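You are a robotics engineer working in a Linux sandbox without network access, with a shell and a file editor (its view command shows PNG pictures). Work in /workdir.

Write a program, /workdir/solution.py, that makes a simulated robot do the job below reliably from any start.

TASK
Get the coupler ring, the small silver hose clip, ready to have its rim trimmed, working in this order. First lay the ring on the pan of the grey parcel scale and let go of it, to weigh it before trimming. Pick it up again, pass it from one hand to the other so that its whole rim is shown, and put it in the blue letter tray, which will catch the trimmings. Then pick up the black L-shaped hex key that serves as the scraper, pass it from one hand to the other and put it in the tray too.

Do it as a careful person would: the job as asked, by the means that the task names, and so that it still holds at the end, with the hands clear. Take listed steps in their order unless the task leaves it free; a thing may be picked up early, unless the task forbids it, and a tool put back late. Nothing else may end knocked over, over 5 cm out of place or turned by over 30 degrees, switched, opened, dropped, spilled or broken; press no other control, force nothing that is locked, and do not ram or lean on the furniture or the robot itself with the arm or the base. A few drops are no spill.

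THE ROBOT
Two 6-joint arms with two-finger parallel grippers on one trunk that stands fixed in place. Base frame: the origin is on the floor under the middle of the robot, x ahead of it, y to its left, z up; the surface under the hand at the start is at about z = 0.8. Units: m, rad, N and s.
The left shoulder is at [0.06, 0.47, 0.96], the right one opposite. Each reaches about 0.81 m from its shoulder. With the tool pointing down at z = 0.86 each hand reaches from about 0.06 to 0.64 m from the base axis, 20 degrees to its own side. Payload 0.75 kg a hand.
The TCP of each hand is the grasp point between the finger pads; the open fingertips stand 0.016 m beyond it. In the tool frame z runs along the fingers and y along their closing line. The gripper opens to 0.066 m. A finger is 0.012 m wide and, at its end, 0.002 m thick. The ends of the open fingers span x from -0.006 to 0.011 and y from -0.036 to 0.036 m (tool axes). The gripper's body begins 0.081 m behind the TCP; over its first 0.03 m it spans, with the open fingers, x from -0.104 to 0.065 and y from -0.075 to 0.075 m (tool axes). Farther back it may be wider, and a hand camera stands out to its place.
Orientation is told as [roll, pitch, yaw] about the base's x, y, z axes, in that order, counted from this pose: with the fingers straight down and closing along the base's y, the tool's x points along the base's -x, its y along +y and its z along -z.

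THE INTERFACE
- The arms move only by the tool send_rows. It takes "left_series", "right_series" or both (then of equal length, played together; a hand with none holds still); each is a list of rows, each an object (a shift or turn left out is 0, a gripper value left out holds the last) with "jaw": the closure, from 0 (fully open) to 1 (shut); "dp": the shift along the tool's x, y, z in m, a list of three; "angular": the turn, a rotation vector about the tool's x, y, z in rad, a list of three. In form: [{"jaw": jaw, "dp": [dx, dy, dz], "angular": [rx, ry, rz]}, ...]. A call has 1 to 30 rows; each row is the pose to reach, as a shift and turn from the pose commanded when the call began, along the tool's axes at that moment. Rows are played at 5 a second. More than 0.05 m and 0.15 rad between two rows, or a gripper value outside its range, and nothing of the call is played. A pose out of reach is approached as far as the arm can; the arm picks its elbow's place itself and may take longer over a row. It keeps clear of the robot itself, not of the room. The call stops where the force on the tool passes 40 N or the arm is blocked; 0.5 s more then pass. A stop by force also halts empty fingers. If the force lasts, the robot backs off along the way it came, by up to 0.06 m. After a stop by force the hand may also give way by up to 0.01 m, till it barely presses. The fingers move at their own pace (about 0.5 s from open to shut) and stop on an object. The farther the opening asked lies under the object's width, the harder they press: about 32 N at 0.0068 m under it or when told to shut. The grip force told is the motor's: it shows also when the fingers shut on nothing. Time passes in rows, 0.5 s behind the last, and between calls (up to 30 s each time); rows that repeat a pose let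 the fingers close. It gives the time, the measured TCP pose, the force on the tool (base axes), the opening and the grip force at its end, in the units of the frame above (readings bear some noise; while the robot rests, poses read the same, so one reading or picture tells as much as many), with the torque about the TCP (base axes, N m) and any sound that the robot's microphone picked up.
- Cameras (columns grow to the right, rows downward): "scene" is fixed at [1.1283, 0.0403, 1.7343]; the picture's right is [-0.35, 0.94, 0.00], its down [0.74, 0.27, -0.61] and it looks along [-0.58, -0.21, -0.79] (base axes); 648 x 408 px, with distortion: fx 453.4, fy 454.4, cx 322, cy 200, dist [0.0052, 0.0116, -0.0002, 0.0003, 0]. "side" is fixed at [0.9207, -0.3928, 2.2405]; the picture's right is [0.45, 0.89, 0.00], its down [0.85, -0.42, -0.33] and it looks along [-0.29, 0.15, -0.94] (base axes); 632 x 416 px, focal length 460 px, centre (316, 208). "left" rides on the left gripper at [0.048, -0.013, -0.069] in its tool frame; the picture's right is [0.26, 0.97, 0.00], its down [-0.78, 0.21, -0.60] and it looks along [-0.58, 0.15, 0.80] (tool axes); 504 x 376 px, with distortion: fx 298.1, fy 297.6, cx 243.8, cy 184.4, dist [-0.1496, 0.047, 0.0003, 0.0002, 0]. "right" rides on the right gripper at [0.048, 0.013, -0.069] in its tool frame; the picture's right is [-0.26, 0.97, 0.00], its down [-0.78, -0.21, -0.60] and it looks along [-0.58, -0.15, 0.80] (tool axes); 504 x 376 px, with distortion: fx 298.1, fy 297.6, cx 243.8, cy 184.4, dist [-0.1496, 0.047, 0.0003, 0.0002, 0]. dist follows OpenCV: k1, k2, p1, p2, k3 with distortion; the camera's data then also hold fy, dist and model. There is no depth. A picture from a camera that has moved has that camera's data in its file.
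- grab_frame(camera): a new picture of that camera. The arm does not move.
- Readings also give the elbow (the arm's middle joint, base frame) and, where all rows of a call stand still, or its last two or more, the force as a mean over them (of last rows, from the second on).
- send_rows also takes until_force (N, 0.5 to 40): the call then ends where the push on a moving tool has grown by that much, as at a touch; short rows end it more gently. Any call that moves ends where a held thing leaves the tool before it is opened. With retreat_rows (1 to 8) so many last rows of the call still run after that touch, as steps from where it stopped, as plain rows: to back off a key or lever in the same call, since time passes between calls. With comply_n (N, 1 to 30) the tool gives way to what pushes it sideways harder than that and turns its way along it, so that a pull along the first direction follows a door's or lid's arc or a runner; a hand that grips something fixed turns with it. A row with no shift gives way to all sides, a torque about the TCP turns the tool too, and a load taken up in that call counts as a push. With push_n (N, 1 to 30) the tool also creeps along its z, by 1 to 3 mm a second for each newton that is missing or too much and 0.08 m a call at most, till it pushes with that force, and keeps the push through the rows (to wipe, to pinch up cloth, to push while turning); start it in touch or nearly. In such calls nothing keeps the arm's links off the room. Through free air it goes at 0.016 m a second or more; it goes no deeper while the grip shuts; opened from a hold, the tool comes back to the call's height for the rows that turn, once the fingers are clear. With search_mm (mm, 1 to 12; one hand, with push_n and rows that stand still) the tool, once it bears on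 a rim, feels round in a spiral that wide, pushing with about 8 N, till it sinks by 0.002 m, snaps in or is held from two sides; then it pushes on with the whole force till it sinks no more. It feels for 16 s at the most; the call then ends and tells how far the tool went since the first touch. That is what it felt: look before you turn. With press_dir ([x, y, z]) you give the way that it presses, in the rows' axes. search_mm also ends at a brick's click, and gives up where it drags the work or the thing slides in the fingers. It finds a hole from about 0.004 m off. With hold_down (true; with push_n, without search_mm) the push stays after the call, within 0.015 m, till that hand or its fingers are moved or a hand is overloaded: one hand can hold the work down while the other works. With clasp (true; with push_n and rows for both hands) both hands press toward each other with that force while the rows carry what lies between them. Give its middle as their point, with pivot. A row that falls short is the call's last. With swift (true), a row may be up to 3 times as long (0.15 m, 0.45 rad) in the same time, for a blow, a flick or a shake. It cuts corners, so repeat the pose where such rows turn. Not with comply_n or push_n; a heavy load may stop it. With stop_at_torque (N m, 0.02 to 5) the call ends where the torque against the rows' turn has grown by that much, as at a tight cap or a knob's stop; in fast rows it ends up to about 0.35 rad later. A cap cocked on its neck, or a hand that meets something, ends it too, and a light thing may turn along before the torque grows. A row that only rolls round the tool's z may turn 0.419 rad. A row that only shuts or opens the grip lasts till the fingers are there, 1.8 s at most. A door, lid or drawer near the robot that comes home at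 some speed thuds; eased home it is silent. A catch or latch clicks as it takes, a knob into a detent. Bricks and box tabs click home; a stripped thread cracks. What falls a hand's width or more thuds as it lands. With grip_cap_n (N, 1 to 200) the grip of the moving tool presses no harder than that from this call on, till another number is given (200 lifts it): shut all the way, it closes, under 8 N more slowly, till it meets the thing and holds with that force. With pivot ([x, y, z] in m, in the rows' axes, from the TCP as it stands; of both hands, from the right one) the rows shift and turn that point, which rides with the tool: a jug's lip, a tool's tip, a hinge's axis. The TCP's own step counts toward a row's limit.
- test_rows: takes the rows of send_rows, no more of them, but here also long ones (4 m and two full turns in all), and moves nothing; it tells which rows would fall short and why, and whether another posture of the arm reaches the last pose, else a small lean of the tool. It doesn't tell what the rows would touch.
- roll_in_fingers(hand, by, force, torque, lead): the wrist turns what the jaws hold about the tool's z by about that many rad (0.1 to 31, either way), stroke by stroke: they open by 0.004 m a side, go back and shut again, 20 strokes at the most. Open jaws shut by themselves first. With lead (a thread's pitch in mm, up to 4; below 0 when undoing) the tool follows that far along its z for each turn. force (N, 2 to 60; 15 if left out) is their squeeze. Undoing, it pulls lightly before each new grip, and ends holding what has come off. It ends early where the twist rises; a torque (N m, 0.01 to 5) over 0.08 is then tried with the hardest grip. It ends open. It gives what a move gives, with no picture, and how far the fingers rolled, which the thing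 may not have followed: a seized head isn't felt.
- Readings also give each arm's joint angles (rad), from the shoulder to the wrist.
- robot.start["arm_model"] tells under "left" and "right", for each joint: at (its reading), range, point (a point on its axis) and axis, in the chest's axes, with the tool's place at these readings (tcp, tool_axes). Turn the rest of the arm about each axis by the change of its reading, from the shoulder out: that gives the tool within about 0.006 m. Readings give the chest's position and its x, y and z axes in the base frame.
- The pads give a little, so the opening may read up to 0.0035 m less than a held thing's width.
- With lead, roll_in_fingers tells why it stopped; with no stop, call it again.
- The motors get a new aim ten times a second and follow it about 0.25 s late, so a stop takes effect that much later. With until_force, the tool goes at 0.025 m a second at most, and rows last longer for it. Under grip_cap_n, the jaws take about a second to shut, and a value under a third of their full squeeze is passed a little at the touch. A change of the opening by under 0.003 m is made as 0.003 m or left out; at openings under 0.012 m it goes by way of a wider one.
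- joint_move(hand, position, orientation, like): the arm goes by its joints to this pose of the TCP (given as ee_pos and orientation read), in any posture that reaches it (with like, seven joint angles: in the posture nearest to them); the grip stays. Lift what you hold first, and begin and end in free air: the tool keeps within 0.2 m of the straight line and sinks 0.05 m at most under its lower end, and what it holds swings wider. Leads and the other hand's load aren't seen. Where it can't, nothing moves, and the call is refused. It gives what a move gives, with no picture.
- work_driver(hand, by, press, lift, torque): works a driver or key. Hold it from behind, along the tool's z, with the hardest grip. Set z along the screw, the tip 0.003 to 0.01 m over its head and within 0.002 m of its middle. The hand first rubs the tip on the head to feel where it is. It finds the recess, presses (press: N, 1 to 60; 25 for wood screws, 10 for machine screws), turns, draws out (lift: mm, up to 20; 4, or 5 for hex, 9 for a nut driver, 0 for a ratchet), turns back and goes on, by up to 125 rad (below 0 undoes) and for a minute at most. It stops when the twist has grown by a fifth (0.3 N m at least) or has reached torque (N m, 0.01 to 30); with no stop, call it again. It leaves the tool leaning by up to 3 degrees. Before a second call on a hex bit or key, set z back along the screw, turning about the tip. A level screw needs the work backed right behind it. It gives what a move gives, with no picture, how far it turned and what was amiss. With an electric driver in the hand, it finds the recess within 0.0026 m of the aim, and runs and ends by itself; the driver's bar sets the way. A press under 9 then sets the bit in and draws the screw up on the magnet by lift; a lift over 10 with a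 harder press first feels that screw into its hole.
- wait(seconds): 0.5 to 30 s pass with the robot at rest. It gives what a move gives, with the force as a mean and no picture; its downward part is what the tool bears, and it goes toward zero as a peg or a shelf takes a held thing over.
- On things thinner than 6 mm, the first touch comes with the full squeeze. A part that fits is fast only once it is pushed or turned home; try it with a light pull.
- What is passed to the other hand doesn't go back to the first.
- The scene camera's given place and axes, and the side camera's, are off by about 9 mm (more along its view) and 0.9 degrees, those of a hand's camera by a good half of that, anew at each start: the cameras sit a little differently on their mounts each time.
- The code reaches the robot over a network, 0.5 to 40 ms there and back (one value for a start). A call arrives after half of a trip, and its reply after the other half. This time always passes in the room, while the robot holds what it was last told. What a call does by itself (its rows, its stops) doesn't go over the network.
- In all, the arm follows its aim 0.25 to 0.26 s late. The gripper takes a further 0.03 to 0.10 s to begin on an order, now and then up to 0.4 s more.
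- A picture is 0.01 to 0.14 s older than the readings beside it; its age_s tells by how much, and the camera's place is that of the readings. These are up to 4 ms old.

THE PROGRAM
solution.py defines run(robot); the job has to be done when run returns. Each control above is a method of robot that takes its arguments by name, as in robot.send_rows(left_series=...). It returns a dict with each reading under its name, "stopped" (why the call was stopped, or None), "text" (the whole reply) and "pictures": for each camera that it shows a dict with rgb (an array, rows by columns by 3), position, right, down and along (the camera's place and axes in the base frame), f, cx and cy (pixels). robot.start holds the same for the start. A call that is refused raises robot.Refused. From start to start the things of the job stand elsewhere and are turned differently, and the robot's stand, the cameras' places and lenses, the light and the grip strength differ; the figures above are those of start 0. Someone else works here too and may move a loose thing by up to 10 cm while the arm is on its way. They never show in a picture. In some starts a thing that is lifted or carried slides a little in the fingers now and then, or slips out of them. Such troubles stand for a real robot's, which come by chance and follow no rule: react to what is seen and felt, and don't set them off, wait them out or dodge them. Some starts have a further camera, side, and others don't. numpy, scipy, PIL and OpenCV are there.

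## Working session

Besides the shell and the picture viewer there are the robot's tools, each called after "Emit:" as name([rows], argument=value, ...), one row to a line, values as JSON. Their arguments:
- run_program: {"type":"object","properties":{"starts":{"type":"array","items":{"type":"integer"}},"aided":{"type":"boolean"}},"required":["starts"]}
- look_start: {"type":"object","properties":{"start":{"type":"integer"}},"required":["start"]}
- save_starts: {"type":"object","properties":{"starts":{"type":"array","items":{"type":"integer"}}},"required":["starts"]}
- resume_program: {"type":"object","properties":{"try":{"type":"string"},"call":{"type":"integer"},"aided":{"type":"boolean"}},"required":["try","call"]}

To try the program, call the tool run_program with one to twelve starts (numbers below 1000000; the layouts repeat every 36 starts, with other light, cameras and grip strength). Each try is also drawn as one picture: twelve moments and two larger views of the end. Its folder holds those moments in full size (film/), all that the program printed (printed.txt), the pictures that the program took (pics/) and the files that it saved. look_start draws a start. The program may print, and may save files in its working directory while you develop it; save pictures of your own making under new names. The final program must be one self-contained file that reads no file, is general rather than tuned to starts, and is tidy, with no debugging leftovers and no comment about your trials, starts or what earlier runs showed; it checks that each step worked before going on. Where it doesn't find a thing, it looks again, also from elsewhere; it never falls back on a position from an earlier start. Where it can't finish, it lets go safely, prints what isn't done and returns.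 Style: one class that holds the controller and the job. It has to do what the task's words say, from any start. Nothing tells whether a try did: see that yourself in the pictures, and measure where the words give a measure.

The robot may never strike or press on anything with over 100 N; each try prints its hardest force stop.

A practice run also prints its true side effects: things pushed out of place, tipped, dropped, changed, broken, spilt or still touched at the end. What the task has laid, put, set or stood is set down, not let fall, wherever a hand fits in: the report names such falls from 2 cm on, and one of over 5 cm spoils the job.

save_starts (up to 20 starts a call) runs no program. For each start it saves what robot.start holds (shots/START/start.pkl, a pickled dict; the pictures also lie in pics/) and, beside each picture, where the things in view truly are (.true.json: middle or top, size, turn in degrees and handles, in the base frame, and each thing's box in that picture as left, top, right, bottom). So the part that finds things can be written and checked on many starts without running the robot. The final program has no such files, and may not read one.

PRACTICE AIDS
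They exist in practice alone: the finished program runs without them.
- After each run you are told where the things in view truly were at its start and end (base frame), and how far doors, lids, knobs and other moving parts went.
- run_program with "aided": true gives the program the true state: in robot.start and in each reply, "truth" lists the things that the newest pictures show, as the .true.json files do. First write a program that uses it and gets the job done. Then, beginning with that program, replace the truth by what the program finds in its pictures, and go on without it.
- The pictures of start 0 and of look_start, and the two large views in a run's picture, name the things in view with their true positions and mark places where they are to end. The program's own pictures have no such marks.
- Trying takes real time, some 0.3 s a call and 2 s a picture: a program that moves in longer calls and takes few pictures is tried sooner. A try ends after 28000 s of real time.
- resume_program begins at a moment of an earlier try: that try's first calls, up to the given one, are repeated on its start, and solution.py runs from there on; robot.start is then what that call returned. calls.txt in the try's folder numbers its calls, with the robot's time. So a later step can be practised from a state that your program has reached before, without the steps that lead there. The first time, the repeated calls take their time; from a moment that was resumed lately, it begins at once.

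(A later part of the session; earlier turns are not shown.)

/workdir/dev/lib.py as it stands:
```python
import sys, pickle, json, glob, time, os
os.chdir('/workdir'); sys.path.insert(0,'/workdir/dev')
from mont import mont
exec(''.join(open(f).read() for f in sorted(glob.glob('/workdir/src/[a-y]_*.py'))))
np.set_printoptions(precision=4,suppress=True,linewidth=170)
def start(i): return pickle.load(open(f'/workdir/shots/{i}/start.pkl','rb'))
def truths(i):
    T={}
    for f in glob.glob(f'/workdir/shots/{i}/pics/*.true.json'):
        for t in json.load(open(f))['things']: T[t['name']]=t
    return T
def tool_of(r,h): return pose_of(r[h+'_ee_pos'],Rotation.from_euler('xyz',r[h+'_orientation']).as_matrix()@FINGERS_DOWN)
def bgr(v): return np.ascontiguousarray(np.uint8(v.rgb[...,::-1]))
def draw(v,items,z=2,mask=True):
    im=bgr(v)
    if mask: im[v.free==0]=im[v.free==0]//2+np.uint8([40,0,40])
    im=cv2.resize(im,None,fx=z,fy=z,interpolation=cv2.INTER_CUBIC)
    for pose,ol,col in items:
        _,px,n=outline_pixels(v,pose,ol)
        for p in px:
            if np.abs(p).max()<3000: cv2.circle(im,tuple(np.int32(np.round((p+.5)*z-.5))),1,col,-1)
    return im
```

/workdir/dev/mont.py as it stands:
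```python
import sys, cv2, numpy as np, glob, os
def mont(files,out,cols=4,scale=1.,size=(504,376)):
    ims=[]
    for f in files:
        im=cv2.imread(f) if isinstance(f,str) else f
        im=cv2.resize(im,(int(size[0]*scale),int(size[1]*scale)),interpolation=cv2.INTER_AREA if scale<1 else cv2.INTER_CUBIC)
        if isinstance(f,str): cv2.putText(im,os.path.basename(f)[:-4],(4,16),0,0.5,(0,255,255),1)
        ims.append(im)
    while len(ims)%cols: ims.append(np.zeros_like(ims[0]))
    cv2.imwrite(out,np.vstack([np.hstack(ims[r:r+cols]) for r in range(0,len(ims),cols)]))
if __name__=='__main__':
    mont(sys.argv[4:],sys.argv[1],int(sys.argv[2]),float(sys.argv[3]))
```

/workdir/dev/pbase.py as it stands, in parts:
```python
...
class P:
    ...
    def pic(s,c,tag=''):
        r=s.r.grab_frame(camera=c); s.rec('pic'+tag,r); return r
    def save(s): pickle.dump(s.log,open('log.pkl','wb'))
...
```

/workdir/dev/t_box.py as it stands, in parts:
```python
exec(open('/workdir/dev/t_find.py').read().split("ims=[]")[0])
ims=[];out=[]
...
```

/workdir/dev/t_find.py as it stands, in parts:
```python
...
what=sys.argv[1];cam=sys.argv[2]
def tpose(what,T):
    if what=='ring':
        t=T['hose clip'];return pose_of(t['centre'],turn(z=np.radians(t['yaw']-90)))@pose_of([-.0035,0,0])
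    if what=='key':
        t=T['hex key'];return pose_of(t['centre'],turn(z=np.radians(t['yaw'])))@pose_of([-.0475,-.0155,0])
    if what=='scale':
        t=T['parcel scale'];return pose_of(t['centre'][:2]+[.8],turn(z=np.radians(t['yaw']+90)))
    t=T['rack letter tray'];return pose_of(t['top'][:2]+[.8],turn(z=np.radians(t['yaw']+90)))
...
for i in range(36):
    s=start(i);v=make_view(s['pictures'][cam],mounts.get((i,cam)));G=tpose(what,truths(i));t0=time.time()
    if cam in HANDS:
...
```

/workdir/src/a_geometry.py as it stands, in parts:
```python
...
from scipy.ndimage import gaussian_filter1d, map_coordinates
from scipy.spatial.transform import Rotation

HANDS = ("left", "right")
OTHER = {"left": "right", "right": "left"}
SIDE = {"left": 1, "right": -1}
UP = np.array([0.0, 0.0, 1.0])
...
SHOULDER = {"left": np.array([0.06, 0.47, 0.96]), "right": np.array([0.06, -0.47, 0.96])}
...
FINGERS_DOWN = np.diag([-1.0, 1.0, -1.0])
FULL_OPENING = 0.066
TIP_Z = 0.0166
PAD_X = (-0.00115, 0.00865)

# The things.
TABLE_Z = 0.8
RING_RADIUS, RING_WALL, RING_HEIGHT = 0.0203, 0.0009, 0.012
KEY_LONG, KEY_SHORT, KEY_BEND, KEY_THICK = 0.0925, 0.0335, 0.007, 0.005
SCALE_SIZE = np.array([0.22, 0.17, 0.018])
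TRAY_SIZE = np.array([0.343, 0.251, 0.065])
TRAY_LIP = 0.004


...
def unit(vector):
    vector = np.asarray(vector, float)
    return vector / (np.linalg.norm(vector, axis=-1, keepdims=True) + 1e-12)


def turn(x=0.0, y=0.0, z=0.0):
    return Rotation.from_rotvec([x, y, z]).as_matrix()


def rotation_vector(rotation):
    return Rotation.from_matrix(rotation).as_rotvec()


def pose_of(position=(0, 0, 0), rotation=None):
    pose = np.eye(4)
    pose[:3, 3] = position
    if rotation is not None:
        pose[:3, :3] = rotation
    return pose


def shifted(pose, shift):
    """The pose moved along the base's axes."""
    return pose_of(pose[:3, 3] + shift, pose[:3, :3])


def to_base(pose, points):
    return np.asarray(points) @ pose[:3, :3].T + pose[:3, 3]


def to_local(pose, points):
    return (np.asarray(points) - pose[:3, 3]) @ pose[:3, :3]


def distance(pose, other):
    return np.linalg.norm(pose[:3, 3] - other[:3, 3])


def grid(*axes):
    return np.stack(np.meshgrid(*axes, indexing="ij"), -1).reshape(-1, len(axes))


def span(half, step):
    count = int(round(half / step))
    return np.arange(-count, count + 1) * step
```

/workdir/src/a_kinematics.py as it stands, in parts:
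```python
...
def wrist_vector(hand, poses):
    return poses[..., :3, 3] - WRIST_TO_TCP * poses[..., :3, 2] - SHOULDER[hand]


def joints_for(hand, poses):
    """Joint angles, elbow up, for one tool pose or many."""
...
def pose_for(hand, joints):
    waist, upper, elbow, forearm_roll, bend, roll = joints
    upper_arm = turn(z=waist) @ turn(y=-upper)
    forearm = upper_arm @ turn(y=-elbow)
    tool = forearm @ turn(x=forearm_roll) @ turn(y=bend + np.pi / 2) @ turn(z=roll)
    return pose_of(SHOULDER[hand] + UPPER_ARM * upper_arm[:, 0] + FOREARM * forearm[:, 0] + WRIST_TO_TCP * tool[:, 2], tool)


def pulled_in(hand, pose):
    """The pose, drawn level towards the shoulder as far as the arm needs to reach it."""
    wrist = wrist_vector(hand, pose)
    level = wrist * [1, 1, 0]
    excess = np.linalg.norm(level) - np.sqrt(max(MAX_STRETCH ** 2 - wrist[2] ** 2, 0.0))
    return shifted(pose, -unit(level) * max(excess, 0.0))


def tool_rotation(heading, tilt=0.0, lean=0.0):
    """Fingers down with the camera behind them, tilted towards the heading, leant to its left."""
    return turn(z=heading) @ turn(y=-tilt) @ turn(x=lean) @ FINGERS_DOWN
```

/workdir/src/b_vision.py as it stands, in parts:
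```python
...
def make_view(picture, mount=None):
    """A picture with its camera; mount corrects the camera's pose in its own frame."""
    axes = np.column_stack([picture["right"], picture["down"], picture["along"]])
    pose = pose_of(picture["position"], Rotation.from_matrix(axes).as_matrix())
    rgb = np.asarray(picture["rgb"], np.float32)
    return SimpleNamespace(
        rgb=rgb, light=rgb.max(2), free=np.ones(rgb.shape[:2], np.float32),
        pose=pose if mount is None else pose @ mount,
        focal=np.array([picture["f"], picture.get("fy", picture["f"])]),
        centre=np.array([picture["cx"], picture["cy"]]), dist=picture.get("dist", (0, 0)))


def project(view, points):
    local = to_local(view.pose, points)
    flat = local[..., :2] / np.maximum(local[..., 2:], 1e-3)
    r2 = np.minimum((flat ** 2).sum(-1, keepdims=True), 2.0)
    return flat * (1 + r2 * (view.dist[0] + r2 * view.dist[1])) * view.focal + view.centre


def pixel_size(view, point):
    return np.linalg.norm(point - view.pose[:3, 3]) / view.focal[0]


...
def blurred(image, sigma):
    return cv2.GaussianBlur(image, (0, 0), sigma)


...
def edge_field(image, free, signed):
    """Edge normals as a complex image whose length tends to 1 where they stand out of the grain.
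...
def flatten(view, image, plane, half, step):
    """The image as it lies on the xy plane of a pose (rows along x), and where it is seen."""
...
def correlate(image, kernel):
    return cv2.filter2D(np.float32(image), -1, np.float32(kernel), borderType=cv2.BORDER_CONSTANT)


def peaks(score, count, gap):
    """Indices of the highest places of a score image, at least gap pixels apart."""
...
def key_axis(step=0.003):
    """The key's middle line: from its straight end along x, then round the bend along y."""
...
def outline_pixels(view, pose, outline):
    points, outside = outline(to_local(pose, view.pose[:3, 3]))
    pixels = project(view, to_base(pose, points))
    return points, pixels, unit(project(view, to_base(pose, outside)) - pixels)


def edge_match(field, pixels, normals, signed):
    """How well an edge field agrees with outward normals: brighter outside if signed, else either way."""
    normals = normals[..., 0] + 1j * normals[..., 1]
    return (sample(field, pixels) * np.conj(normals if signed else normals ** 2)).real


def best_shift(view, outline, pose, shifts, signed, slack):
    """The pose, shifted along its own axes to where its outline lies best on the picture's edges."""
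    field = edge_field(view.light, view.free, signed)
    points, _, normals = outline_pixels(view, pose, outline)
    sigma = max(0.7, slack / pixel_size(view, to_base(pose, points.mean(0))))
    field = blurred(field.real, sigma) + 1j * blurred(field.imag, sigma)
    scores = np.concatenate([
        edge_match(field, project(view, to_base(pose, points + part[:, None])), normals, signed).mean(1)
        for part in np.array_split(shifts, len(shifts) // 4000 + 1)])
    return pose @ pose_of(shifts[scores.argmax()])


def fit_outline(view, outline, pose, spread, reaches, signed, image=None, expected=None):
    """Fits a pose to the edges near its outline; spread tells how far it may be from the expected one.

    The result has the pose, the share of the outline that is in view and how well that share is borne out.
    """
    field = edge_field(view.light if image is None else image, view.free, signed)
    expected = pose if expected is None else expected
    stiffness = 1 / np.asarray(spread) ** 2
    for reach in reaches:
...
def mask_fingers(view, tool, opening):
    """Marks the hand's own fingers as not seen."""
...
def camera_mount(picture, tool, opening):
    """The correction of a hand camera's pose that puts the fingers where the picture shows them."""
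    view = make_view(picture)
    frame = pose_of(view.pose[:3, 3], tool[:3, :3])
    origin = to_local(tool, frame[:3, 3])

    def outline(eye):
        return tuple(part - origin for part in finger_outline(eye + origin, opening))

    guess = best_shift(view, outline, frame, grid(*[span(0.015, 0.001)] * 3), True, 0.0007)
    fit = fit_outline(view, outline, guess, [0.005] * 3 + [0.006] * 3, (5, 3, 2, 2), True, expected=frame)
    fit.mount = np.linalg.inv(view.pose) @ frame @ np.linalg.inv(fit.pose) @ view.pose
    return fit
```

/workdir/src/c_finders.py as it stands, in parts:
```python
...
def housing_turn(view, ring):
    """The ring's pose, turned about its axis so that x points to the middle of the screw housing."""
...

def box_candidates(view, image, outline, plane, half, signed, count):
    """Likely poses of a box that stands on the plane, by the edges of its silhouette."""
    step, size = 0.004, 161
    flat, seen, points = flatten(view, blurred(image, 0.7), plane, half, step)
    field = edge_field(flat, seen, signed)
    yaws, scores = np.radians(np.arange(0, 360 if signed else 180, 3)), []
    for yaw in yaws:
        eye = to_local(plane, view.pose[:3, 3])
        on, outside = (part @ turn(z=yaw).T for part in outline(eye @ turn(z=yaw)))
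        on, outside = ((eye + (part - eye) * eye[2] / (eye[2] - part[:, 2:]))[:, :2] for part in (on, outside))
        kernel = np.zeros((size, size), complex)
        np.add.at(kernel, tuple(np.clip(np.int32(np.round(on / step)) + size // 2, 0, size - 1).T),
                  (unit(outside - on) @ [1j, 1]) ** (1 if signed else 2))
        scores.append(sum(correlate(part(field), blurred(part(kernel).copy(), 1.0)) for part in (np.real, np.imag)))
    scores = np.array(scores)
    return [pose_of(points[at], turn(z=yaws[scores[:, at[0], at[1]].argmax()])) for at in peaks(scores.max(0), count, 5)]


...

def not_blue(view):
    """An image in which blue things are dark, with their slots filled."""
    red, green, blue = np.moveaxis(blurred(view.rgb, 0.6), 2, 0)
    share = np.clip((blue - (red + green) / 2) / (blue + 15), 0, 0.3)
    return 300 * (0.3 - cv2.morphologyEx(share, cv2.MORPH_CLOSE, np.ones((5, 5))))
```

Emit:
run_program(starts=[5], aided=true)

```text
start 5: the program ran to its end; ended at 5 s after 34 calls; force stops 0; side effects: none; picture: runs/005_start5/film.png
truly, at the start (base frame, m): hose clip middle [0.223, 0.108, 0.806], turned -174.0 degrees; parcel scale pan top [0.343, -0.162, 0.818], turned -90.0 degrees; rack letter tray top [0.634, -0.011, 0.804], turned 168.0 degrees; hex key middle [0.334, 0.071, 0.802], turned 157.0 degrees; parcel scale middle [0.325, -0.162, 0.809], turned -90.0 degrees; parcel scale tare button middle [0.239, -0.217, 0.819], slid to -0.0 (shut 0.0, open 0.002); letter tray middle [0.634, -0.011, 0.832], turned 168.0 degrees
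truly, at the end (base frame, m): hose clip middle [0.223, 0.108, 0.806], turned -174.0 degrees; parcel scale pan top [0.343, -0.162, 0.818], turned -90.0 degrees; rack letter tray top [0.634, -0.011, 0.804], turned 168.0 degrees; hex key middle [0.334, 0.071, 0.802], turned 157.0 degrees; parcel scale tare button middle [0.239, -0.217, 0.819], slid to -0.0 (shut 0.0, open 0.002); parcel scale middle [0.325, -0.162, 0.809], turned -90.0 degrees; letter tray middle [0.634, -0.011, 0.832], turned 168.0 degrees
truly, parts that move: parcel scale tare button slides from 0 (shut) to 2 (open) mm: -0 at the start, -0 to -0 on the way, -0 at the end
row 28: the arm would meet the robot's body; short by 0.004 m and 0.0 rad; no clear posture reaches the last pose fr
jaw 0.0 heading -20 first short x 0.2 
jaw 0.0 heading -40 first short x 0.21 
jaw 0.0 heading -60 first short x 0.215 
jaw 0.0 heading -90 first short x 0.215 
jaw 0.0 heading -120 first short x 0.215 
jaw 0.0 heading -150 first short x 0.205 
jaw 0.0 heading -160 first short x 0.195 
jaw 0.15 heading 0 first short x 0.185 left hand would fall short: row 28, 29, 30 (row 28: the arm would meet the robot's body; short by 0.004 m and 0.0 rad; no clear posture reaches the last pose fr
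jaw 0.15 heading -20 first short x 0.195 
jaw 0.15 heading -40 first short x 0.205 
jaw 0.15 heading -60 first short x 0.21 
jaw 0.15 heading -90 first short x 0.21 
jaw 0.15 heading -120 first short x 0.21 
jaw 0.15 heading -150 first short x 0.2 
jaw 0.15 heading -160 first short x 0.195 
jaw 0.75 heading 0 first short x 0.185 left hand would fall short: row 28, 29, 30 (row 28: the arm would meet the robot's body; short by 0.004 m and 0.0 rad; no clear posture reaches the last pose fr
jaw 0.75 heading -20 first short x 0.19 
jaw 0.75 heading -40 first short x 0.195 
jaw 0.75 heading -60 first short x 0.195 
jaw 0.75 heading -90 first short x 0.195 
jaw 0.75 heading -120 first short x 0.195 
jaw 0.75 heading -150 first short x 0.19 
jaw 0.75 heading -160 first short x 0.19 
x 0.1 first short z 0.84
x 0.15 first short z 0.84
x 0.18 first short z 0.84
[-9.06855718e-01  1.07081219e+00 -1.00134732e+00  3.38196976e-04
  1.65525727e+00 -9.04775714e-01] every row is in reach
clock: 4.7
left_ee_pos: [0.3015, 0.1009, 0.9941]
left_orientation: [0.01, 0.009, -0.002]
left_wrist_force: [5.5, -8.3, 6.0]
left_ft_torque: [0.37, 0.11, -0.06]
left_gripper_width: 0.0171
left_grasp_force: 0.1
left_joint angles: [0.991, 0.302, 0.0, 1.386, 0.002, 1.468, 0.988]
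left_elbow: [0.1399, 0.348, 1.2291]
right_ee_pos: [0.3218, -0.3575, 1.0529]
right_orientation: [-0.005, 0.022, 0.002]
right_wrist_force: [10.3, 6.0, 2.8]
right_ft_torque: [-0.09, 0.21, 0.0]
right_gripper_width: 0.066
right_grasp_force: 0.1
right_joint angles: [0.403, -0.229, 0.0, 1.843, 0.005, 1.552, 0.401]
right_elbow: [0 None
clock: 5.5
left_ee_pos: [0.3012, 0.1006, 0.9915]
left_orientation: [0.014, 0.011, -0.002]
left_wrist_force: [-2.0, 2.1, 2.7]
left_ft_torque: [-0.26, -0.14, -0.01]
left_gripper_width: 0.0171
left_grasp_force: 0.0
left_joint angles: [0.991, 0.305, 0.0, 1.389, 0.002, 1.466, 0.99]
left_elbow: [0.1398, 0 None
```

```bash
cd /workdir; head -c 700 runs/005_start5/printed.txt; echo; python3 - <<'EOF'
exec(open('/workdir/dev/lib.py').read())
L=pickle.load(open('runs/004_start8/log.pkl','rb'))
for t,r,c in L:
    if 'left_ee_pos' in r and t.startswith('godown'):
        print(t,r['left_ee_pos'],((joints_for('left',pose_of(*c['left']))-joints_for('left',tool_of(r,'left')))*1e3).round(0))
EOF
```

```text
stretch None every row is in reach
jaw 0.0 heading 0 first short x 0.185 left hand would fall short: row 28, 29, 30 (row 28: the arm would meet the robot's body; short by 0.004 m and 0.0 rad; no clear posture reaches the last pose fr
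jaw 0.0 heading -20 first short x 0.2 
jaw 0.0 heading -40 first short x 0.21 
jaw 0.0 heading -60 first short x 0.215 
jaw 0.0 heading -90 first short x 0.215 
jaw 0.0 heading -120 first short x 0.215 
jaw 0.0 heading -150 first short x 0.205 
jaw 0.0 heading -160 first short x 0.195 
jaw 0.15 heading 0 first short x 0.185 left hand would fall short: row 28, 29, 30 (row 28: the arm would meet the robot's body; short by 0.004 m and 0.0 rad; no clear posture reac
godown [0.2877, 0.19, 0.8429] [ -3. -15.  -5.   1.  -5.  -7.]
godown [0.288, 0.1889, 0.8333] [ -1. -14.  -9.   1.  -7.  -5.]
godown [0.2882, 0.1888, 0.8295] [ -2. -11.  -9.   1.  -5.  -6.]
godown [0.2884, 0.1887, 0.8271] [ -2. -12. -10.   1.  -7.  -6.]
godown [0.2879, 0.1889, 0.8234] [ -1. -12.  -8.   1.  -4.  -5.]
godown [0.2878, 0.1888, 0.8209] [ -1. -13.  -8.   1.  -6.  -5.]
godown [0.2874, 0.1893, 0.8184] [ -1. -16.  -5.   1.  -6.  -5.]
godown [0.2876, 0.1888, 0.818] [ -0. -22.  -8.   1. -13.  -8.]
godown [0.4011, 0.0013, 0.8438] [ -4. -32.   7.   0.  -7. -15.]
godown [0.4012, 0.0009, 0.834] [ -4. -33.  10.   1.  -4. -15.]
godown [0.4008, 0.0014, 0.8304] [ -4. -35.  15.   0.  -3. -15.]
godown [0.4006, 0.0016, 0.8267] [ -4. -32.  12.   1.  -7. -15.]
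godown [0.4013, 0.0013, 0.8227] [ -4. -29.   8.  -1.  -6.  -7.]
godown [0.4006, 0.0014, 0.8195] [ -3. -33.  17.  -3.  -0.  -5.]
godown [0.4006, 0.0015, 0.8191] [ -3. -37.  16.  -3.  -5.  -5.]
```

```bash
cd /workdir; python3 - <<'EOF'
s=open('src/a_geometry.py').read()
s=s.replace("from scipy.spatial.transform import Rotation","from scipy.spatial import cKDTree\nfrom scipy.spatial.transform import Rotation")
s=s.replace("PAD_X = (-0.00115, 0.00865)\n","""PAD_X = (-0.00115, 0.00865)
PAD_MIDDLE = 0.0035
PLATE_EDGE, PLATE_Z = 0.178, 0.828
# How far an aim has to lead each joint to move it up (first row) and down against its friction.
JOINT_LAG = np.array([[0.004, 0.022, 0.011, 0.006, 0.006, 0.003], [-0.004, -0.012, -0.005, -0.006, -0.006, -0.003]])
""")
s=s.replace("TRAY_LIP = 0.004\n","""TRAY_FLOOR = 0.004
PAN_HALF, TRAY_INNER_HALF = np.array([0.052, 0.073]), np.array([0.165, 0.12])
KEY_GIVER_AT, KEY_RECEIVER_AT = 0.017, 0.052

# The job.
MEETING_POINT = np.array([0.42, 0.0, 0.97])
TOO_COSTLY = 30
ATTEMPTS = 8
""")
s=s.replace('''def pose_of(position=(0, 0, 0), rotation=None):
    pose = np.eye(4)
    pose[:3, 3] = position
    if rotation is not None:
        pose[:3, :3] = rotation
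    return pose
''','''def pose_of(position=(0, 0, 0), rotation=np.eye(3)):
    """One pose, or many from many positions or rotations."""
    pose = np.zeros(np.broadcast_shapes(np.shape(position)[:-1], np.shape(rotation)[:-2]) + (4, 4))
    pose[..., :3, :3], pose[..., :3, 3], pose[..., 3, 3] = rotation, position, 1
    return pose
''').replace("return pose_of(pose[:3, 3] + shift, pose[:3, :3])","return pose_of(pose[..., :3, 3] + shift, pose[..., :3, :3])")
s=s.replace("return np.asarray(points) @ pose[:3, :3].T + pose[:3, 3]","origin = pose[:3, 3] if pose.ndim == 2 else pose[:, None, :3, 3]\n    return np.asarray(points) @ np.swapaxes(pose[..., :3, :3], -1, -2) + origin")
s=s.replace('''def grid(*axes):''','''def angle_between(poses, other):
    trace = (poses[..., :3, :3] * other[:3, :3]).sum((-1, -2))
    return np.arccos(np.clip((trace - 1) / 2, -1, 1))


def yaw_of(vector):
    return np.arctan2(vector[1], vector[0])


def levelled(pose, pivot):
    """The pose, turned about a point the shortest way that stands its z axis upright."""
    normal = pose[:3, 2] * np.sign(pose[2, 2])
    rotation = turn(*unit(np.cross(normal, UP)) * np.arccos(min(normal[2], 1.0)))
    return pose_of(pivot + rotation @ (pose[:3, 3] - pivot), rotation @ pose[:3, :3])


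def beyond(pose, half, points):
    """How far points lie outside an oblong about a pose; below zero inside it."""
    return (np.abs(to_local(pose, points)[..., :2]) - half).max(-1)


def excess(value, scale):
    """A cost that is zero up to zero and 1 at the scale."""
    return (np.maximum(value, 0) / scale) ** 2


def grid(*axes):''')
open('src/a_geometry.py','w').write(s)

s=open('src/a_kinematics.py').read()
s=s.replace("excess = np","over = np").replace("max(excess, 0.0)","max(over, 0.0)")
s=s.rstrip('\n')+'''


def strain(hand, poses):
    """The cost of tool poses near or past the arm's limits."""
    joints = joints_for(hand, poses)
    stretch = np.linalg.norm(wrist_vector(hand, poses), axis=-1)
    return (excess(stretch - 0.585, 0.012) + excess(stretch - 0.599, 0.0007) + excess(0.27 - stretch, 0.01)
            + excess(np.abs(joints[..., 3]) - 2.2, 0.1) + excess(np.abs(joints[..., 5]) - 2.6, 0.06)
            + excess(joints[..., 4] - 2.0, 0.03) + excess(0.35 - joints[..., 4], 0.04))


def joint_path(hand, start, goal):
    """Joint angles along the way: straight if the tool turns little, else evenly in the joints."""
    share = np.linspace(0, 1, 61)[:, None]
    if angle_between(start, goal) > 0.35 or distance(start, goal) > 0.2:
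        return joints_for(hand, start) * (1 - share) + joints_for(hand, goal) * share
    turns = Rotation.from_rotvec(share * rotation_vector(goal[:3, :3] @ start[:3, :3].T)).as_matrix()
    return joints_for(hand, pose_of(start[:3, 3] * (1 - share) + goal[:3, 3] * share, turns @ start[:3, :3]))


def finger_points(opening):
    """Points on the fingers' surfaces, in the tool frame; the first four are the tips."""
    return np.array([[x, side * (opening / 2 + 0.002 + 0.43 * back), TIP_Z - back]
                     for back in (0, 0.015, 0.03, 0.045) for side in (-1, 1)
                     for x in (PAD_X[0] - 0.35 * back, PAD_X[1] + 0.2 * back)])


BODY_POINTS = np.vstack([grid([-0.03, 0.03], span(0.075, 0.015), [-0.081]),
                         grid([-0.104, -0.085, -0.065, 0.048, 0.065], [-0.022, 0, 0.022], [-0.081]),
                         grid([-0.104, 0.065], [-0.022, 0.022], [-0.111]),
                         grid([0.04, 0.056], [-0.02, 0, 0.02], [-0.062])])

'''
open('src/a_kinematics.py','w').write(s)

s=open('src/b_vision.py').read()
s=s.replace("TRAY_LIP","TRAY_FLOOR").replace("light=rgb.max(2)","light=(rgb.max(2) + rgb.mean(2)) / 2")
a=s.index("def best_shift");b=s.index("def fit_outline")
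s=s[:a]+'''def best_shift(view, outline, pose, shifts, signed):
    """The pose, shifted to where its outline lies best on the picture's edges; small shifts win ties."""
    field = edge_field(view.light, view.free, signed)
    points, _, normals = outline_pixels(view, pose, outline)
    points = to_base(pose, points)
    sigma = max(0.7, 0.0007 / pixel_size(view, points.mean(0)))
    field = blurred(field.real, sigma) + 1j * blurred(field.imag, sigma)
    scores = np.concatenate([edge_match(field, project(view, points + part[:, None]), normals, signed).mean(1)
                             for part in np.array_split(shifts, len(shifts) // 4000 + 1)])
    size = (shifts ** 2).sum(1)
    return shifted(pose, shifts[(scores * (1 - 0.2 * size / size.max())).argmax()])


'''+s[b:]
s=s.replace("True, 0.0007)","True)")
open('src/b_vision.py','w').write(s)

s=open('src/c_finders.py').read()
a=s.index("def box_candidates")
s=s[:a]+'''def refit(view, thing, expected, slack, tilt, turns=(np.eye(3),)):
    """Fits a thing that lies within slack of the expected pose, tilted by about tilt or by one of the turns."""
    middle = to_base(expected, thing.middle)
    along = unit(middle - view.pose[:3, 3])
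    right = unit(np.cross(view.pose[:3, 1], along))
    shifts = grid(span(slack, 0.0015), span(slack, 0.0015), span(slack, 0.004)) @ [right, np.cross(along, right), along]
    fits = []
    for rotation in turns:
        turned = expected @ pose_of(thing.pivot) @ pose_of(rotation=rotation) @ pose_of(-thing.pivot)
        guess = best_shift(view, thing.outline, turned, shifts, thing.signed)
        fits.append(fit_outline(view, thing.outline, guess, [slack / 2] * 3 + [tilt, tilt, 0.1], (6, 3, 2),
                                thing.signed, expected=turned))
    return max(fits, key=lambda fit: fit.support * fit.shown ** 0.5)


def box_candidates(view, image, box, plane, half, yaws):
    """Likely poses of a box that stands on the plane, by the edges of its silhouette."""
    step, size = 0.004, 161
    flat, seen, points = flatten(view, blurred(image, 0.7), plane, half, step)
    field = edge_field(flat, seen, box.signed)
    eye, scores = to_local(plane, view.pose[:3, 3]), []
    for yaw in yaws:
        on, outside = (part @ turn(z=yaw).T for part in box.outline(eye @ turn(z=yaw)))
        on, outside = ((eye + (part - eye) * eye[2] / (eye[2] - part[:, 2:]))[:, :2] for part in (on, outside))
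        kernel = np.zeros((size, size), complex)
        np.add.at(kernel, tuple(np.clip(np.int32(np.round(on / step)) + size // 2, 0, size - 1).T),
                  (unit(outside - on) @ [1j, 1]) ** (1 if box.signed else 2))
        scores.append(sum(correlate(part(field), blurred(part(kernel).copy(), 1.0)) for part in (np.real, np.imag)))
    scores = np.array(scores)
    best = np.where(beyond(plane, half - 0.22, points) < 0, scores.max(0), -9)
    return [pose_of(points[at], turn(z=yaws[scores[:, at[0], at[1]].argmax()])) for at in peaks(best, 10, 4)]


def find_box(view, box, centre, half, yaws=np.radians(np.arange(0, 360, 3)), tilt=0.01):
    """The best fit of a box on the table within half of the centre, seen by a camera that may be off by tilt."""
    image = box.image(view)
    spread, reaches = [0.03, 0.03, 0.3 * tilt, tilt, tilt, 0.1], (6, 3, 2) if tilt <= 0.01 else (20, 10, 5, 3, 2)
    poses = box_candidates(view, image, box, pose_of([*centre[:2], TABLE_Z]), np.add(half, 0.22), yaws)
    return max((fit_outline(view, box.outline, pose, spread, reaches, box.signed, image) for pose in poses),
               key=lambda fit: fit.support * fit.shown ** 0.5)


'''+s[s.index("def not_blue"):]
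open('src/c_finders.py','w').write(s)
EOF
cat > src/d_grips.py <<'EOF'

# ---------------------------------------------------------------- things and grips

def describe_things():
    """The ring, the key, the scale and the tray; their poses are filled in as they are seen."""
    angles = np.radians(np.arange(0, 360, 30))
    rim = np.column_stack([np.cos(angles), np.sin(angles), 0 * angles]) * (RING_RADIUS + RING_WALL)
    ring = SimpleNamespace(
        name="ring", outline=ring_outline, candidates=ring_candidates, signed=False, sure=0.13, borne_out=0.35,
        middle=np.zeros(3), pivot=np.zeros(3), height=RING_HEIGHT, widths=(0.038, 0.053), opening=FULL_OPENING,
        body=np.vstack([rim + side * RING_HEIGHT / 2 * UP for side in (-1, 1)] + [[0, 0, 0], [0.028, 0, 0]]),
        pose=None, receiver=None)
    key = SimpleNamespace(
        name="key", outline=key_outline, candidates=key_candidates, signed=True, sure=0.55, borne_out=0.45,
        middle=np.array([0.055, 0.008, 0]), pivot=np.array([KEY_GIVER_AT, 0, 0]), height=KEY_THICK,
        widths=(0.002, 0.009), opening=0.024,
        body=np.vstack([key_axis(0.01)[::2] + side * KEY_THICK / 2 * UP for side in (-1, 1)] + [key_axis()[-1]]),
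        pose=None, receiver=None)
    scale = SimpleNamespace(name="scale", outline=scale_outline, image=lambda view: view.light, signed=False,
                            size=SCALE_SIZE, inner=PAN_HALF, floor=SCALE_SIZE[2], pose=None, surveyor=None)
    tray = SimpleNamespace(name="tray", outline=tray_outline, image=not_blue, signed=True,
                           size=TRAY_SIZE, inner=TRAY_INNER_HALF, floor=TRAY_FLOOR, pose=None, surveyor=None)
    return ring, key, scale, tray


def standing_grip(point, height, rotation):
    """The tool pose with its pads about a point at this height over a surface, and its tips on that surface."""
    slope = np.abs(rotation[2])
    depth = max((height - (PAD_X[1] - PAD_X[0]) / 2 * slope[0]) / slope[2], 0.0)
    return pose_of(point - rotation @ [PAD_MIDDLE, 0, TIP_Z - depth], rotation)


def housing_angle(ring, closing):
    return np.degrees(np.arccos(np.clip(np.abs(closing @ ring[:3, 0]), 0, 1)))


def ring_grips(ring):
    """Grips across the ring with their costs; the best leave the housing just clear, so a second hand fits too."""
    grips, costs = [], []
    for heading, tilt in product(np.radians(np.arange(0, 360, 8)), np.radians(np.arange(-25, 55, 5))):
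        grips.append(standing_grip(ring[:3, 3], RING_HEIGHT / 2, tool_rotation(heading, tilt)))
        costs.append(np.interp(housing_angle(ring, grips[-1][:3, 1]), [0, 15, 45, 58, 64, 90], [4, 6, 6, 0, 0, 1.5])
                     + (tilt / 0.35) ** 2 + 0.3 * (tilt < 0))
    return np.array(grips), np.array(costs)


def key_grips(key, for_passing):
    """Grips on the key with their costs; for passing, only those at its straight end."""
    places = [([KEY_GIVER_AT, 0, 0], 0)]
    if not for_passing:
        places += [([x, 0, 0], 0) for x in (0.035, 0.055, 0.072)] + [([KEY_LONG, 0.023, 0], 1)]
    grips, costs = [], []
    for (point, axis), back, tilt, lean in product(places, (0, np.pi), span(0.44, 0.088), span(0.26, 0.087)):
        rotation = tool_rotation(yaw_of(key[:3, axis]) + back, tilt, lean)
        grips.append(standing_grip(to_base(key, point), KEY_THICK / 2, rotation))
        costs.append((tilt / 0.25) ** 2 + (lean / 0.12) ** 2 + 0.5 * (back > 0)
                     + (0 if for_passing else 20 * abs(point[0] - 0.055)))
    return np.array(grips), np.array(costs)


def taking_grips(thing):
    """The receiving hand's grips in the thing's frame, square to its plane and from either side of it."""
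    if thing.name == "key":
        return [pose_of([KEY_RECEIVER_AT, 0, 0], turn(z=np.pi) @ turn(x=flip)) for flip in (0, np.pi)]
    return [pose_of(rotation=turn(z=roll) @ turn(x=flip)) for roll in np.radians(np.arange(0, 360, 4)) for flip in (0, np.pi)]

EOF
cat > src/e_job.py <<'EOF'

# ---------------------------------------------------------------- the controller and the job

class RingAndKeyJob:
    """Drives the two arms through the job. A step that goes wrong raises RuntimeError and is tried again."""

    def __init__(self, robot):
        self.robot = robot
        self.ring, self.key, self.scale, self.tray = describe_things()
        self.tool, self.opening, self.mount = {}, {}, {}
        self.read(robot.start)
        self.aim = dict(self.tool)
        self.lag = {hand: JOINT_LAG.copy() for hand in HANDS}
        self.held = dict.fromkeys(HANDS)
        self.in_hand = dict.fromkeys(HANDS)
        self.camera_on_tool = {hand: np.linalg.inv(self.tool[hand]) @ make_view(robot.start["pictures"][hand]).pose
                               for hand in HANDS}
        self.scene_error = np.zeros(3)

    # ---- the job

    def run(self):
        steps = [("getting ready", self.get_ready),
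                 ("weighing the ring", self.weigh_ring),
                 ("passing the ring and putting it in the tray", lambda: self.deliver(self.ring)),
                 ("passing the key and putting it in the tray", lambda: self.deliver(self.key)),
                 ("checking the tray", self.check_tray)]
        while steps and self.attempt(*steps[0]):
            print("Done:", steps.pop(0)[0])
        self.attempt("clearing the hands", self.clear_hands)
        if steps:
            print("Not done:", "; ".join(name for name, _ in steps))

    def attempt(self, name, step):
        for number in range(ATTEMPTS):
            try:
                if number:
                    self.recover()
                step()
                return True
            except (RuntimeError, self.robot.Refused) as trouble:
                print(f"Trouble in {name}: {trouble}")
        return False

    def get_ready(self):
        for hand in HANDS:
            self.take_aim(hand)
            self.calibrate(hand)
        scene = make_view(self.robot.start["pictures"]["scene"])
        self.first_sight(self.scale, scene, [0.42, 0.0], (0.2, 0.5))
        self.first_sight(self.tray, scene, [0.65, 0.0], (0.25, 0.45))
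        self.survey(self.nearest_hand(self.tray.pose[:3, 3]), self.tray)
        self.survey(OTHER[self.tray.surveyor], self.scale)
        for thing in (self.ring, self.key):
            thing.pose = self.scene_guesses(scene, thing)[0]

    def weigh_ring(self):
        ring = self.ring
        hand = self.holder(ring)
        if hand is None:
            self.find(ring)
            giver = OTHER[min(HANDS, key=lambda h: self.plan_place(h, ring, self.tray).cost)]
            plans = {h: self.plan_place(h, ring, self.scale) for h in HANDS}
            hand = min(HANDS, key=lambda h: plans[h].cost + min(self.plan_grip(h, ring).cost, TOO_COSTLY)
                       + (h != giver) * 0.7 * TOO_COSTLY)
            self.survey(hand, self.scale)
            self.fetch(hand, ring, tilt=min(self.plan_place(hand, ring, self.scale).tilt, 0.6))
        self.put(hand, ring, self.scale)
        self.read(self.robot.wait(seconds=3))

    def deliver(self, thing):
        if self.holder(thing) is None:
            self.find(thing)
            if thing.receiver and self.plan_grip(thing.receiver, thing).cost < TOO_COSTLY:
                self.pick_up(thing.receiver, thing)
            elif thing.receiver and self.lies_in(thing, self.tray):
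                return
            else:
                receiver = min(HANDS, key=lambda h: 2 * self.plan_place(h, thing, self.tray).cost
                               + min(self.plan_grip(OTHER[h], thing, for_passing=True).cost, TOO_COSTLY))
                self.survey(receiver, self.tray)
                thing.receiver = None
                self.fetch(OTHER[receiver], thing, for_passing=True)
        if self.holder(thing) != thing.receiver:
            self.hand_over(self.holder(thing), thing)
        self.put(thing.receiver, thing, self.tray)

    def check_tray(self):
        for thing in (self.ring, self.key):
            if self.holder(thing) is None:
                self.find(thing)
            if self.holder(thing) or not self.lies_in(thing, self.tray):
                self.deliver(thing)

    def recover(self):
        """After trouble: one hand at most keeps each thing, and both hands rise."""
        for hand in HANDS:
            if self.held[hand] is None:
                self.set_opening(hand, max(self.opening[hand], min(self.opening[hand] + 0.016, FULL_OPENING)))
                self.withdraw(hand)
        for hand in HANDS:
            if self.held[hand]:
                self.withdraw(hand)

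    def clear_hands(self):
        for hand in HANDS:
            if self.held[hand]:
                self.set_aside(hand, self.held[hand], hand)
            self.park(hand)

    # ---- picking up, passing and setting down

    def fetch(self, hand, thing, tilt=0.0, for_passing=False):
        """Gets the thing into the hand; where it lies awkwardly for that, it is first laid better."""
        if self.plan_grip(hand, thing, for_passing).cost > TOO_COSTLY:
            mover = min(HANDS, key=lambda h: self.plan_grip(h, thing).cost + (h != hand) * TOO_COSTLY / 2)
            self.pick_up(mover, thing)
            self.set_aside(mover, thing, hand)
            self.find(thing)
        self.pick_up(hand, thing, tilt, for_passing)

    def pick_up(self, hand, thing, tilt=0.0, for_passing=False):
        self.make_room(hand)
        plan = self.plan_grip(hand, thing, for_passing, tilt)
        standoffs = [0.1, 0.04, 0.014]
        for _ in range(8):
            if plan.cost > 3 * TOO_COSTLY:
                raise RuntimeError(f"the {hand} hand can't get at the {thing.name}")
            if not standoffs:
                break
            standoff = standoffs[0]
            self.set_opening(hand, FULL_OPENING if standoff > 0.02 else thing.opening)
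            back = plan.pose @ pose_of([0.25 * standoff, 0, 0])
            self.move(hand, shifted(back, standoff * (UP - 0.6 * plan.pose[:3, 2] * [1, 1, 0])), 0.002 + 0.05 * standoff)
            self.look_closer(hand, thing, standoff)
            before, plan = plan, self.plan_grip(hand, thing, for_passing, tilt, plan.pose if standoff < 0.1 else None)
            if angle_between(before.pose, plan.pose) > 0.25 and standoff < 0.1:
                standoffs = [0.04, 0.014]
            elif distance(before.pose, plan.pose) < 0.004 + 0.4 * standoff:
                standoffs.pop(0)
        else:
            raise RuntimeError(f"the {hand} hand doesn't settle over the {thing.name}")
        self.touch_down(hand, plan.pose, 0.009)
        if self.tool[hand][2, 3] > plan.pose[2, 3] + 0.011:
            raise RuntimeError(f"the {hand} hand met something above the {thing.name}")
        self.grasp(hand, thing, np.linalg.inv(plan.pose) @ thing.pose)
        self.withdraw(hand)
        if thing is self.ring:
            self.check_ring_in_hand(hand)

    def check_ring_in_hand(self, hand):
        view = self.look(hand)
        fit = refit(view, self.ring, self.tool[hand] @ self.in_hand[hand], 0.008, 0.08)
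        if fit.support > self.ring.borne_out:
            self.in_hand[hand] = np.linalg.inv(self.tool[hand]) @ housing_turn(view, fit.pose)

    def hand_over(self, giver, thing):
        receiver = OTHER[giver]
        pitch = np.clip(self.plan_place(receiver, thing, self.tray).tilt, 0.2, 0.4)
        offered, taking = self.plan_meeting(giver, thing, pitch)
        self.set_opening(receiver, FULL_OPENING)
        if distance(self.tool[receiver], pose_of(MEETING_POINT)) < 0.25:
            self.park(receiver)
        self.move(giver, offered, 0.01)
        seen = self.tool[giver] @ self.in_hand[giver]
        self.move(receiver, self.taking_pose(thing, seen, taking, pitch) @ pose_of([0, 0, -0.11]), 0.02)
        for standoff, slack in ((0.06, 0.033), (0.03, 0.015), (0.0, 0.01), (0.0, 0.006)):
            self.move(receiver, self.taking_pose(thing, seen, taking, pitch) @ pose_of([0, 0, -standoff]), 0.002 + 0.05 * standoff)
            pivots = [turn(y=angle) for angle in span(0.3 if slack > 0.02 else 0, 0.3)]
            fit = refit(self.look(receiver), thing, seen, slack, 0.06, pivots if thing is self.key else [np.eye(3)])
            self.check_hold(giver)
            if fit.support < thing.borne_out:
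                raise RuntimeError(f"the {receiver} hand doesn't see the {thing.name} in the other hand")
            seen = fit.pose
            if not standoff and distance(self.taking_pose(thing, seen, taking, pitch), self.tool[receiver]) < 0.0025:
                break
        self.move(receiver, self.taking_pose(thing, seen, taking, pitch), 0.0015)
        self.grasp(receiver, thing, np.linalg.inv(self.tool[receiver]) @ seen)
        self.held[giver], thing.receiver = None, receiver
        self.set_opening(giver, FULL_OPENING)
        self.withdraw(giver)
        self.park(giver)
        self.check_hold(receiver)

    def put(self, hand, thing, box):
        """Sets the held thing down on the scale or in the tray and sees that it lies there."""
        self.make_room(hand)
        self.track(box)
        self.set_down(hand, thing, self.plan_place(hand, thing, box))
        self.find(thing, hand)
        if not self.lies_in(thing, box):
            raise RuntimeError(f"the {thing.name} hasn't come to lie in its place at the {box.name}")

    def set_aside(self, hand, thing, for_hand):
        self.make_room(hand)
        self.set_down(hand, thing, self.plan_place(hand, thing, None, for_hand))

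    def set_down(self, hand, thing, plan):
        if plan.cost > 3 * TOO_COSTLY:
            raise RuntimeError(f"the {hand} hand can't reach a place for the {thing.name}")
        self.move(hand, shifted(plan.pose, 0.09 * UP), 0.006)
        self.touch_down(hand, plan.pose, 0.022)
        if self.tool[hand][2, 3] > plan.pose[2, 3] + 0.019:
            raise RuntimeError(f"the {hand} hand met something on its way down")
        self.drive(hand, shifted(self.tool[hand], 0.001 * UP), learn=False)
        self.held[hand], thing.pose = None, self.lying(thing, self.tool[hand] @ self.in_hand[hand])
        self.set_opening(hand, min(self.opening[hand] + 0.016, FULL_OPENING))
        self.withdraw(hand)

    def grasp(self, hand, thing, in_hand):
        for _ in range(3):
            if self.set_opening(hand, 0.0):
                break
        if not thing.widths[0] < self.opening[hand] < thing.widths[1]:
            raise RuntimeError(f"the {hand} hand shut to {self.opening[hand]:.4f} m, so not on the {thing.name}")
        self.held[hand], self.in_hand[hand] = thing, in_hand

    def holder(self, thing):
        return next((hand for hand in HANDS if self.held[hand] is thing), None)

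    def check_hold(self, hand):
        thing = self.held[hand]
        if thing and self.opening[hand] < thing.widths[0] * 0.8:
            self.held[hand], thing.pose = None, self.lying(thing, self.tool[hand] @ self.in_hand[hand])
            self.read(self.robot.wait(seconds=2))
            raise RuntimeError(f"the {thing.name} slipped out of the {hand} hand")

    # ---- planning

    def nearest_hand(self, point):
        return min(HANDS, key=lambda hand: np.linalg.norm(point - SHOULDER[hand]))

    def surface_at(self, points):
        height = np.full(np.shape(points)[:-1], TABLE_Z)
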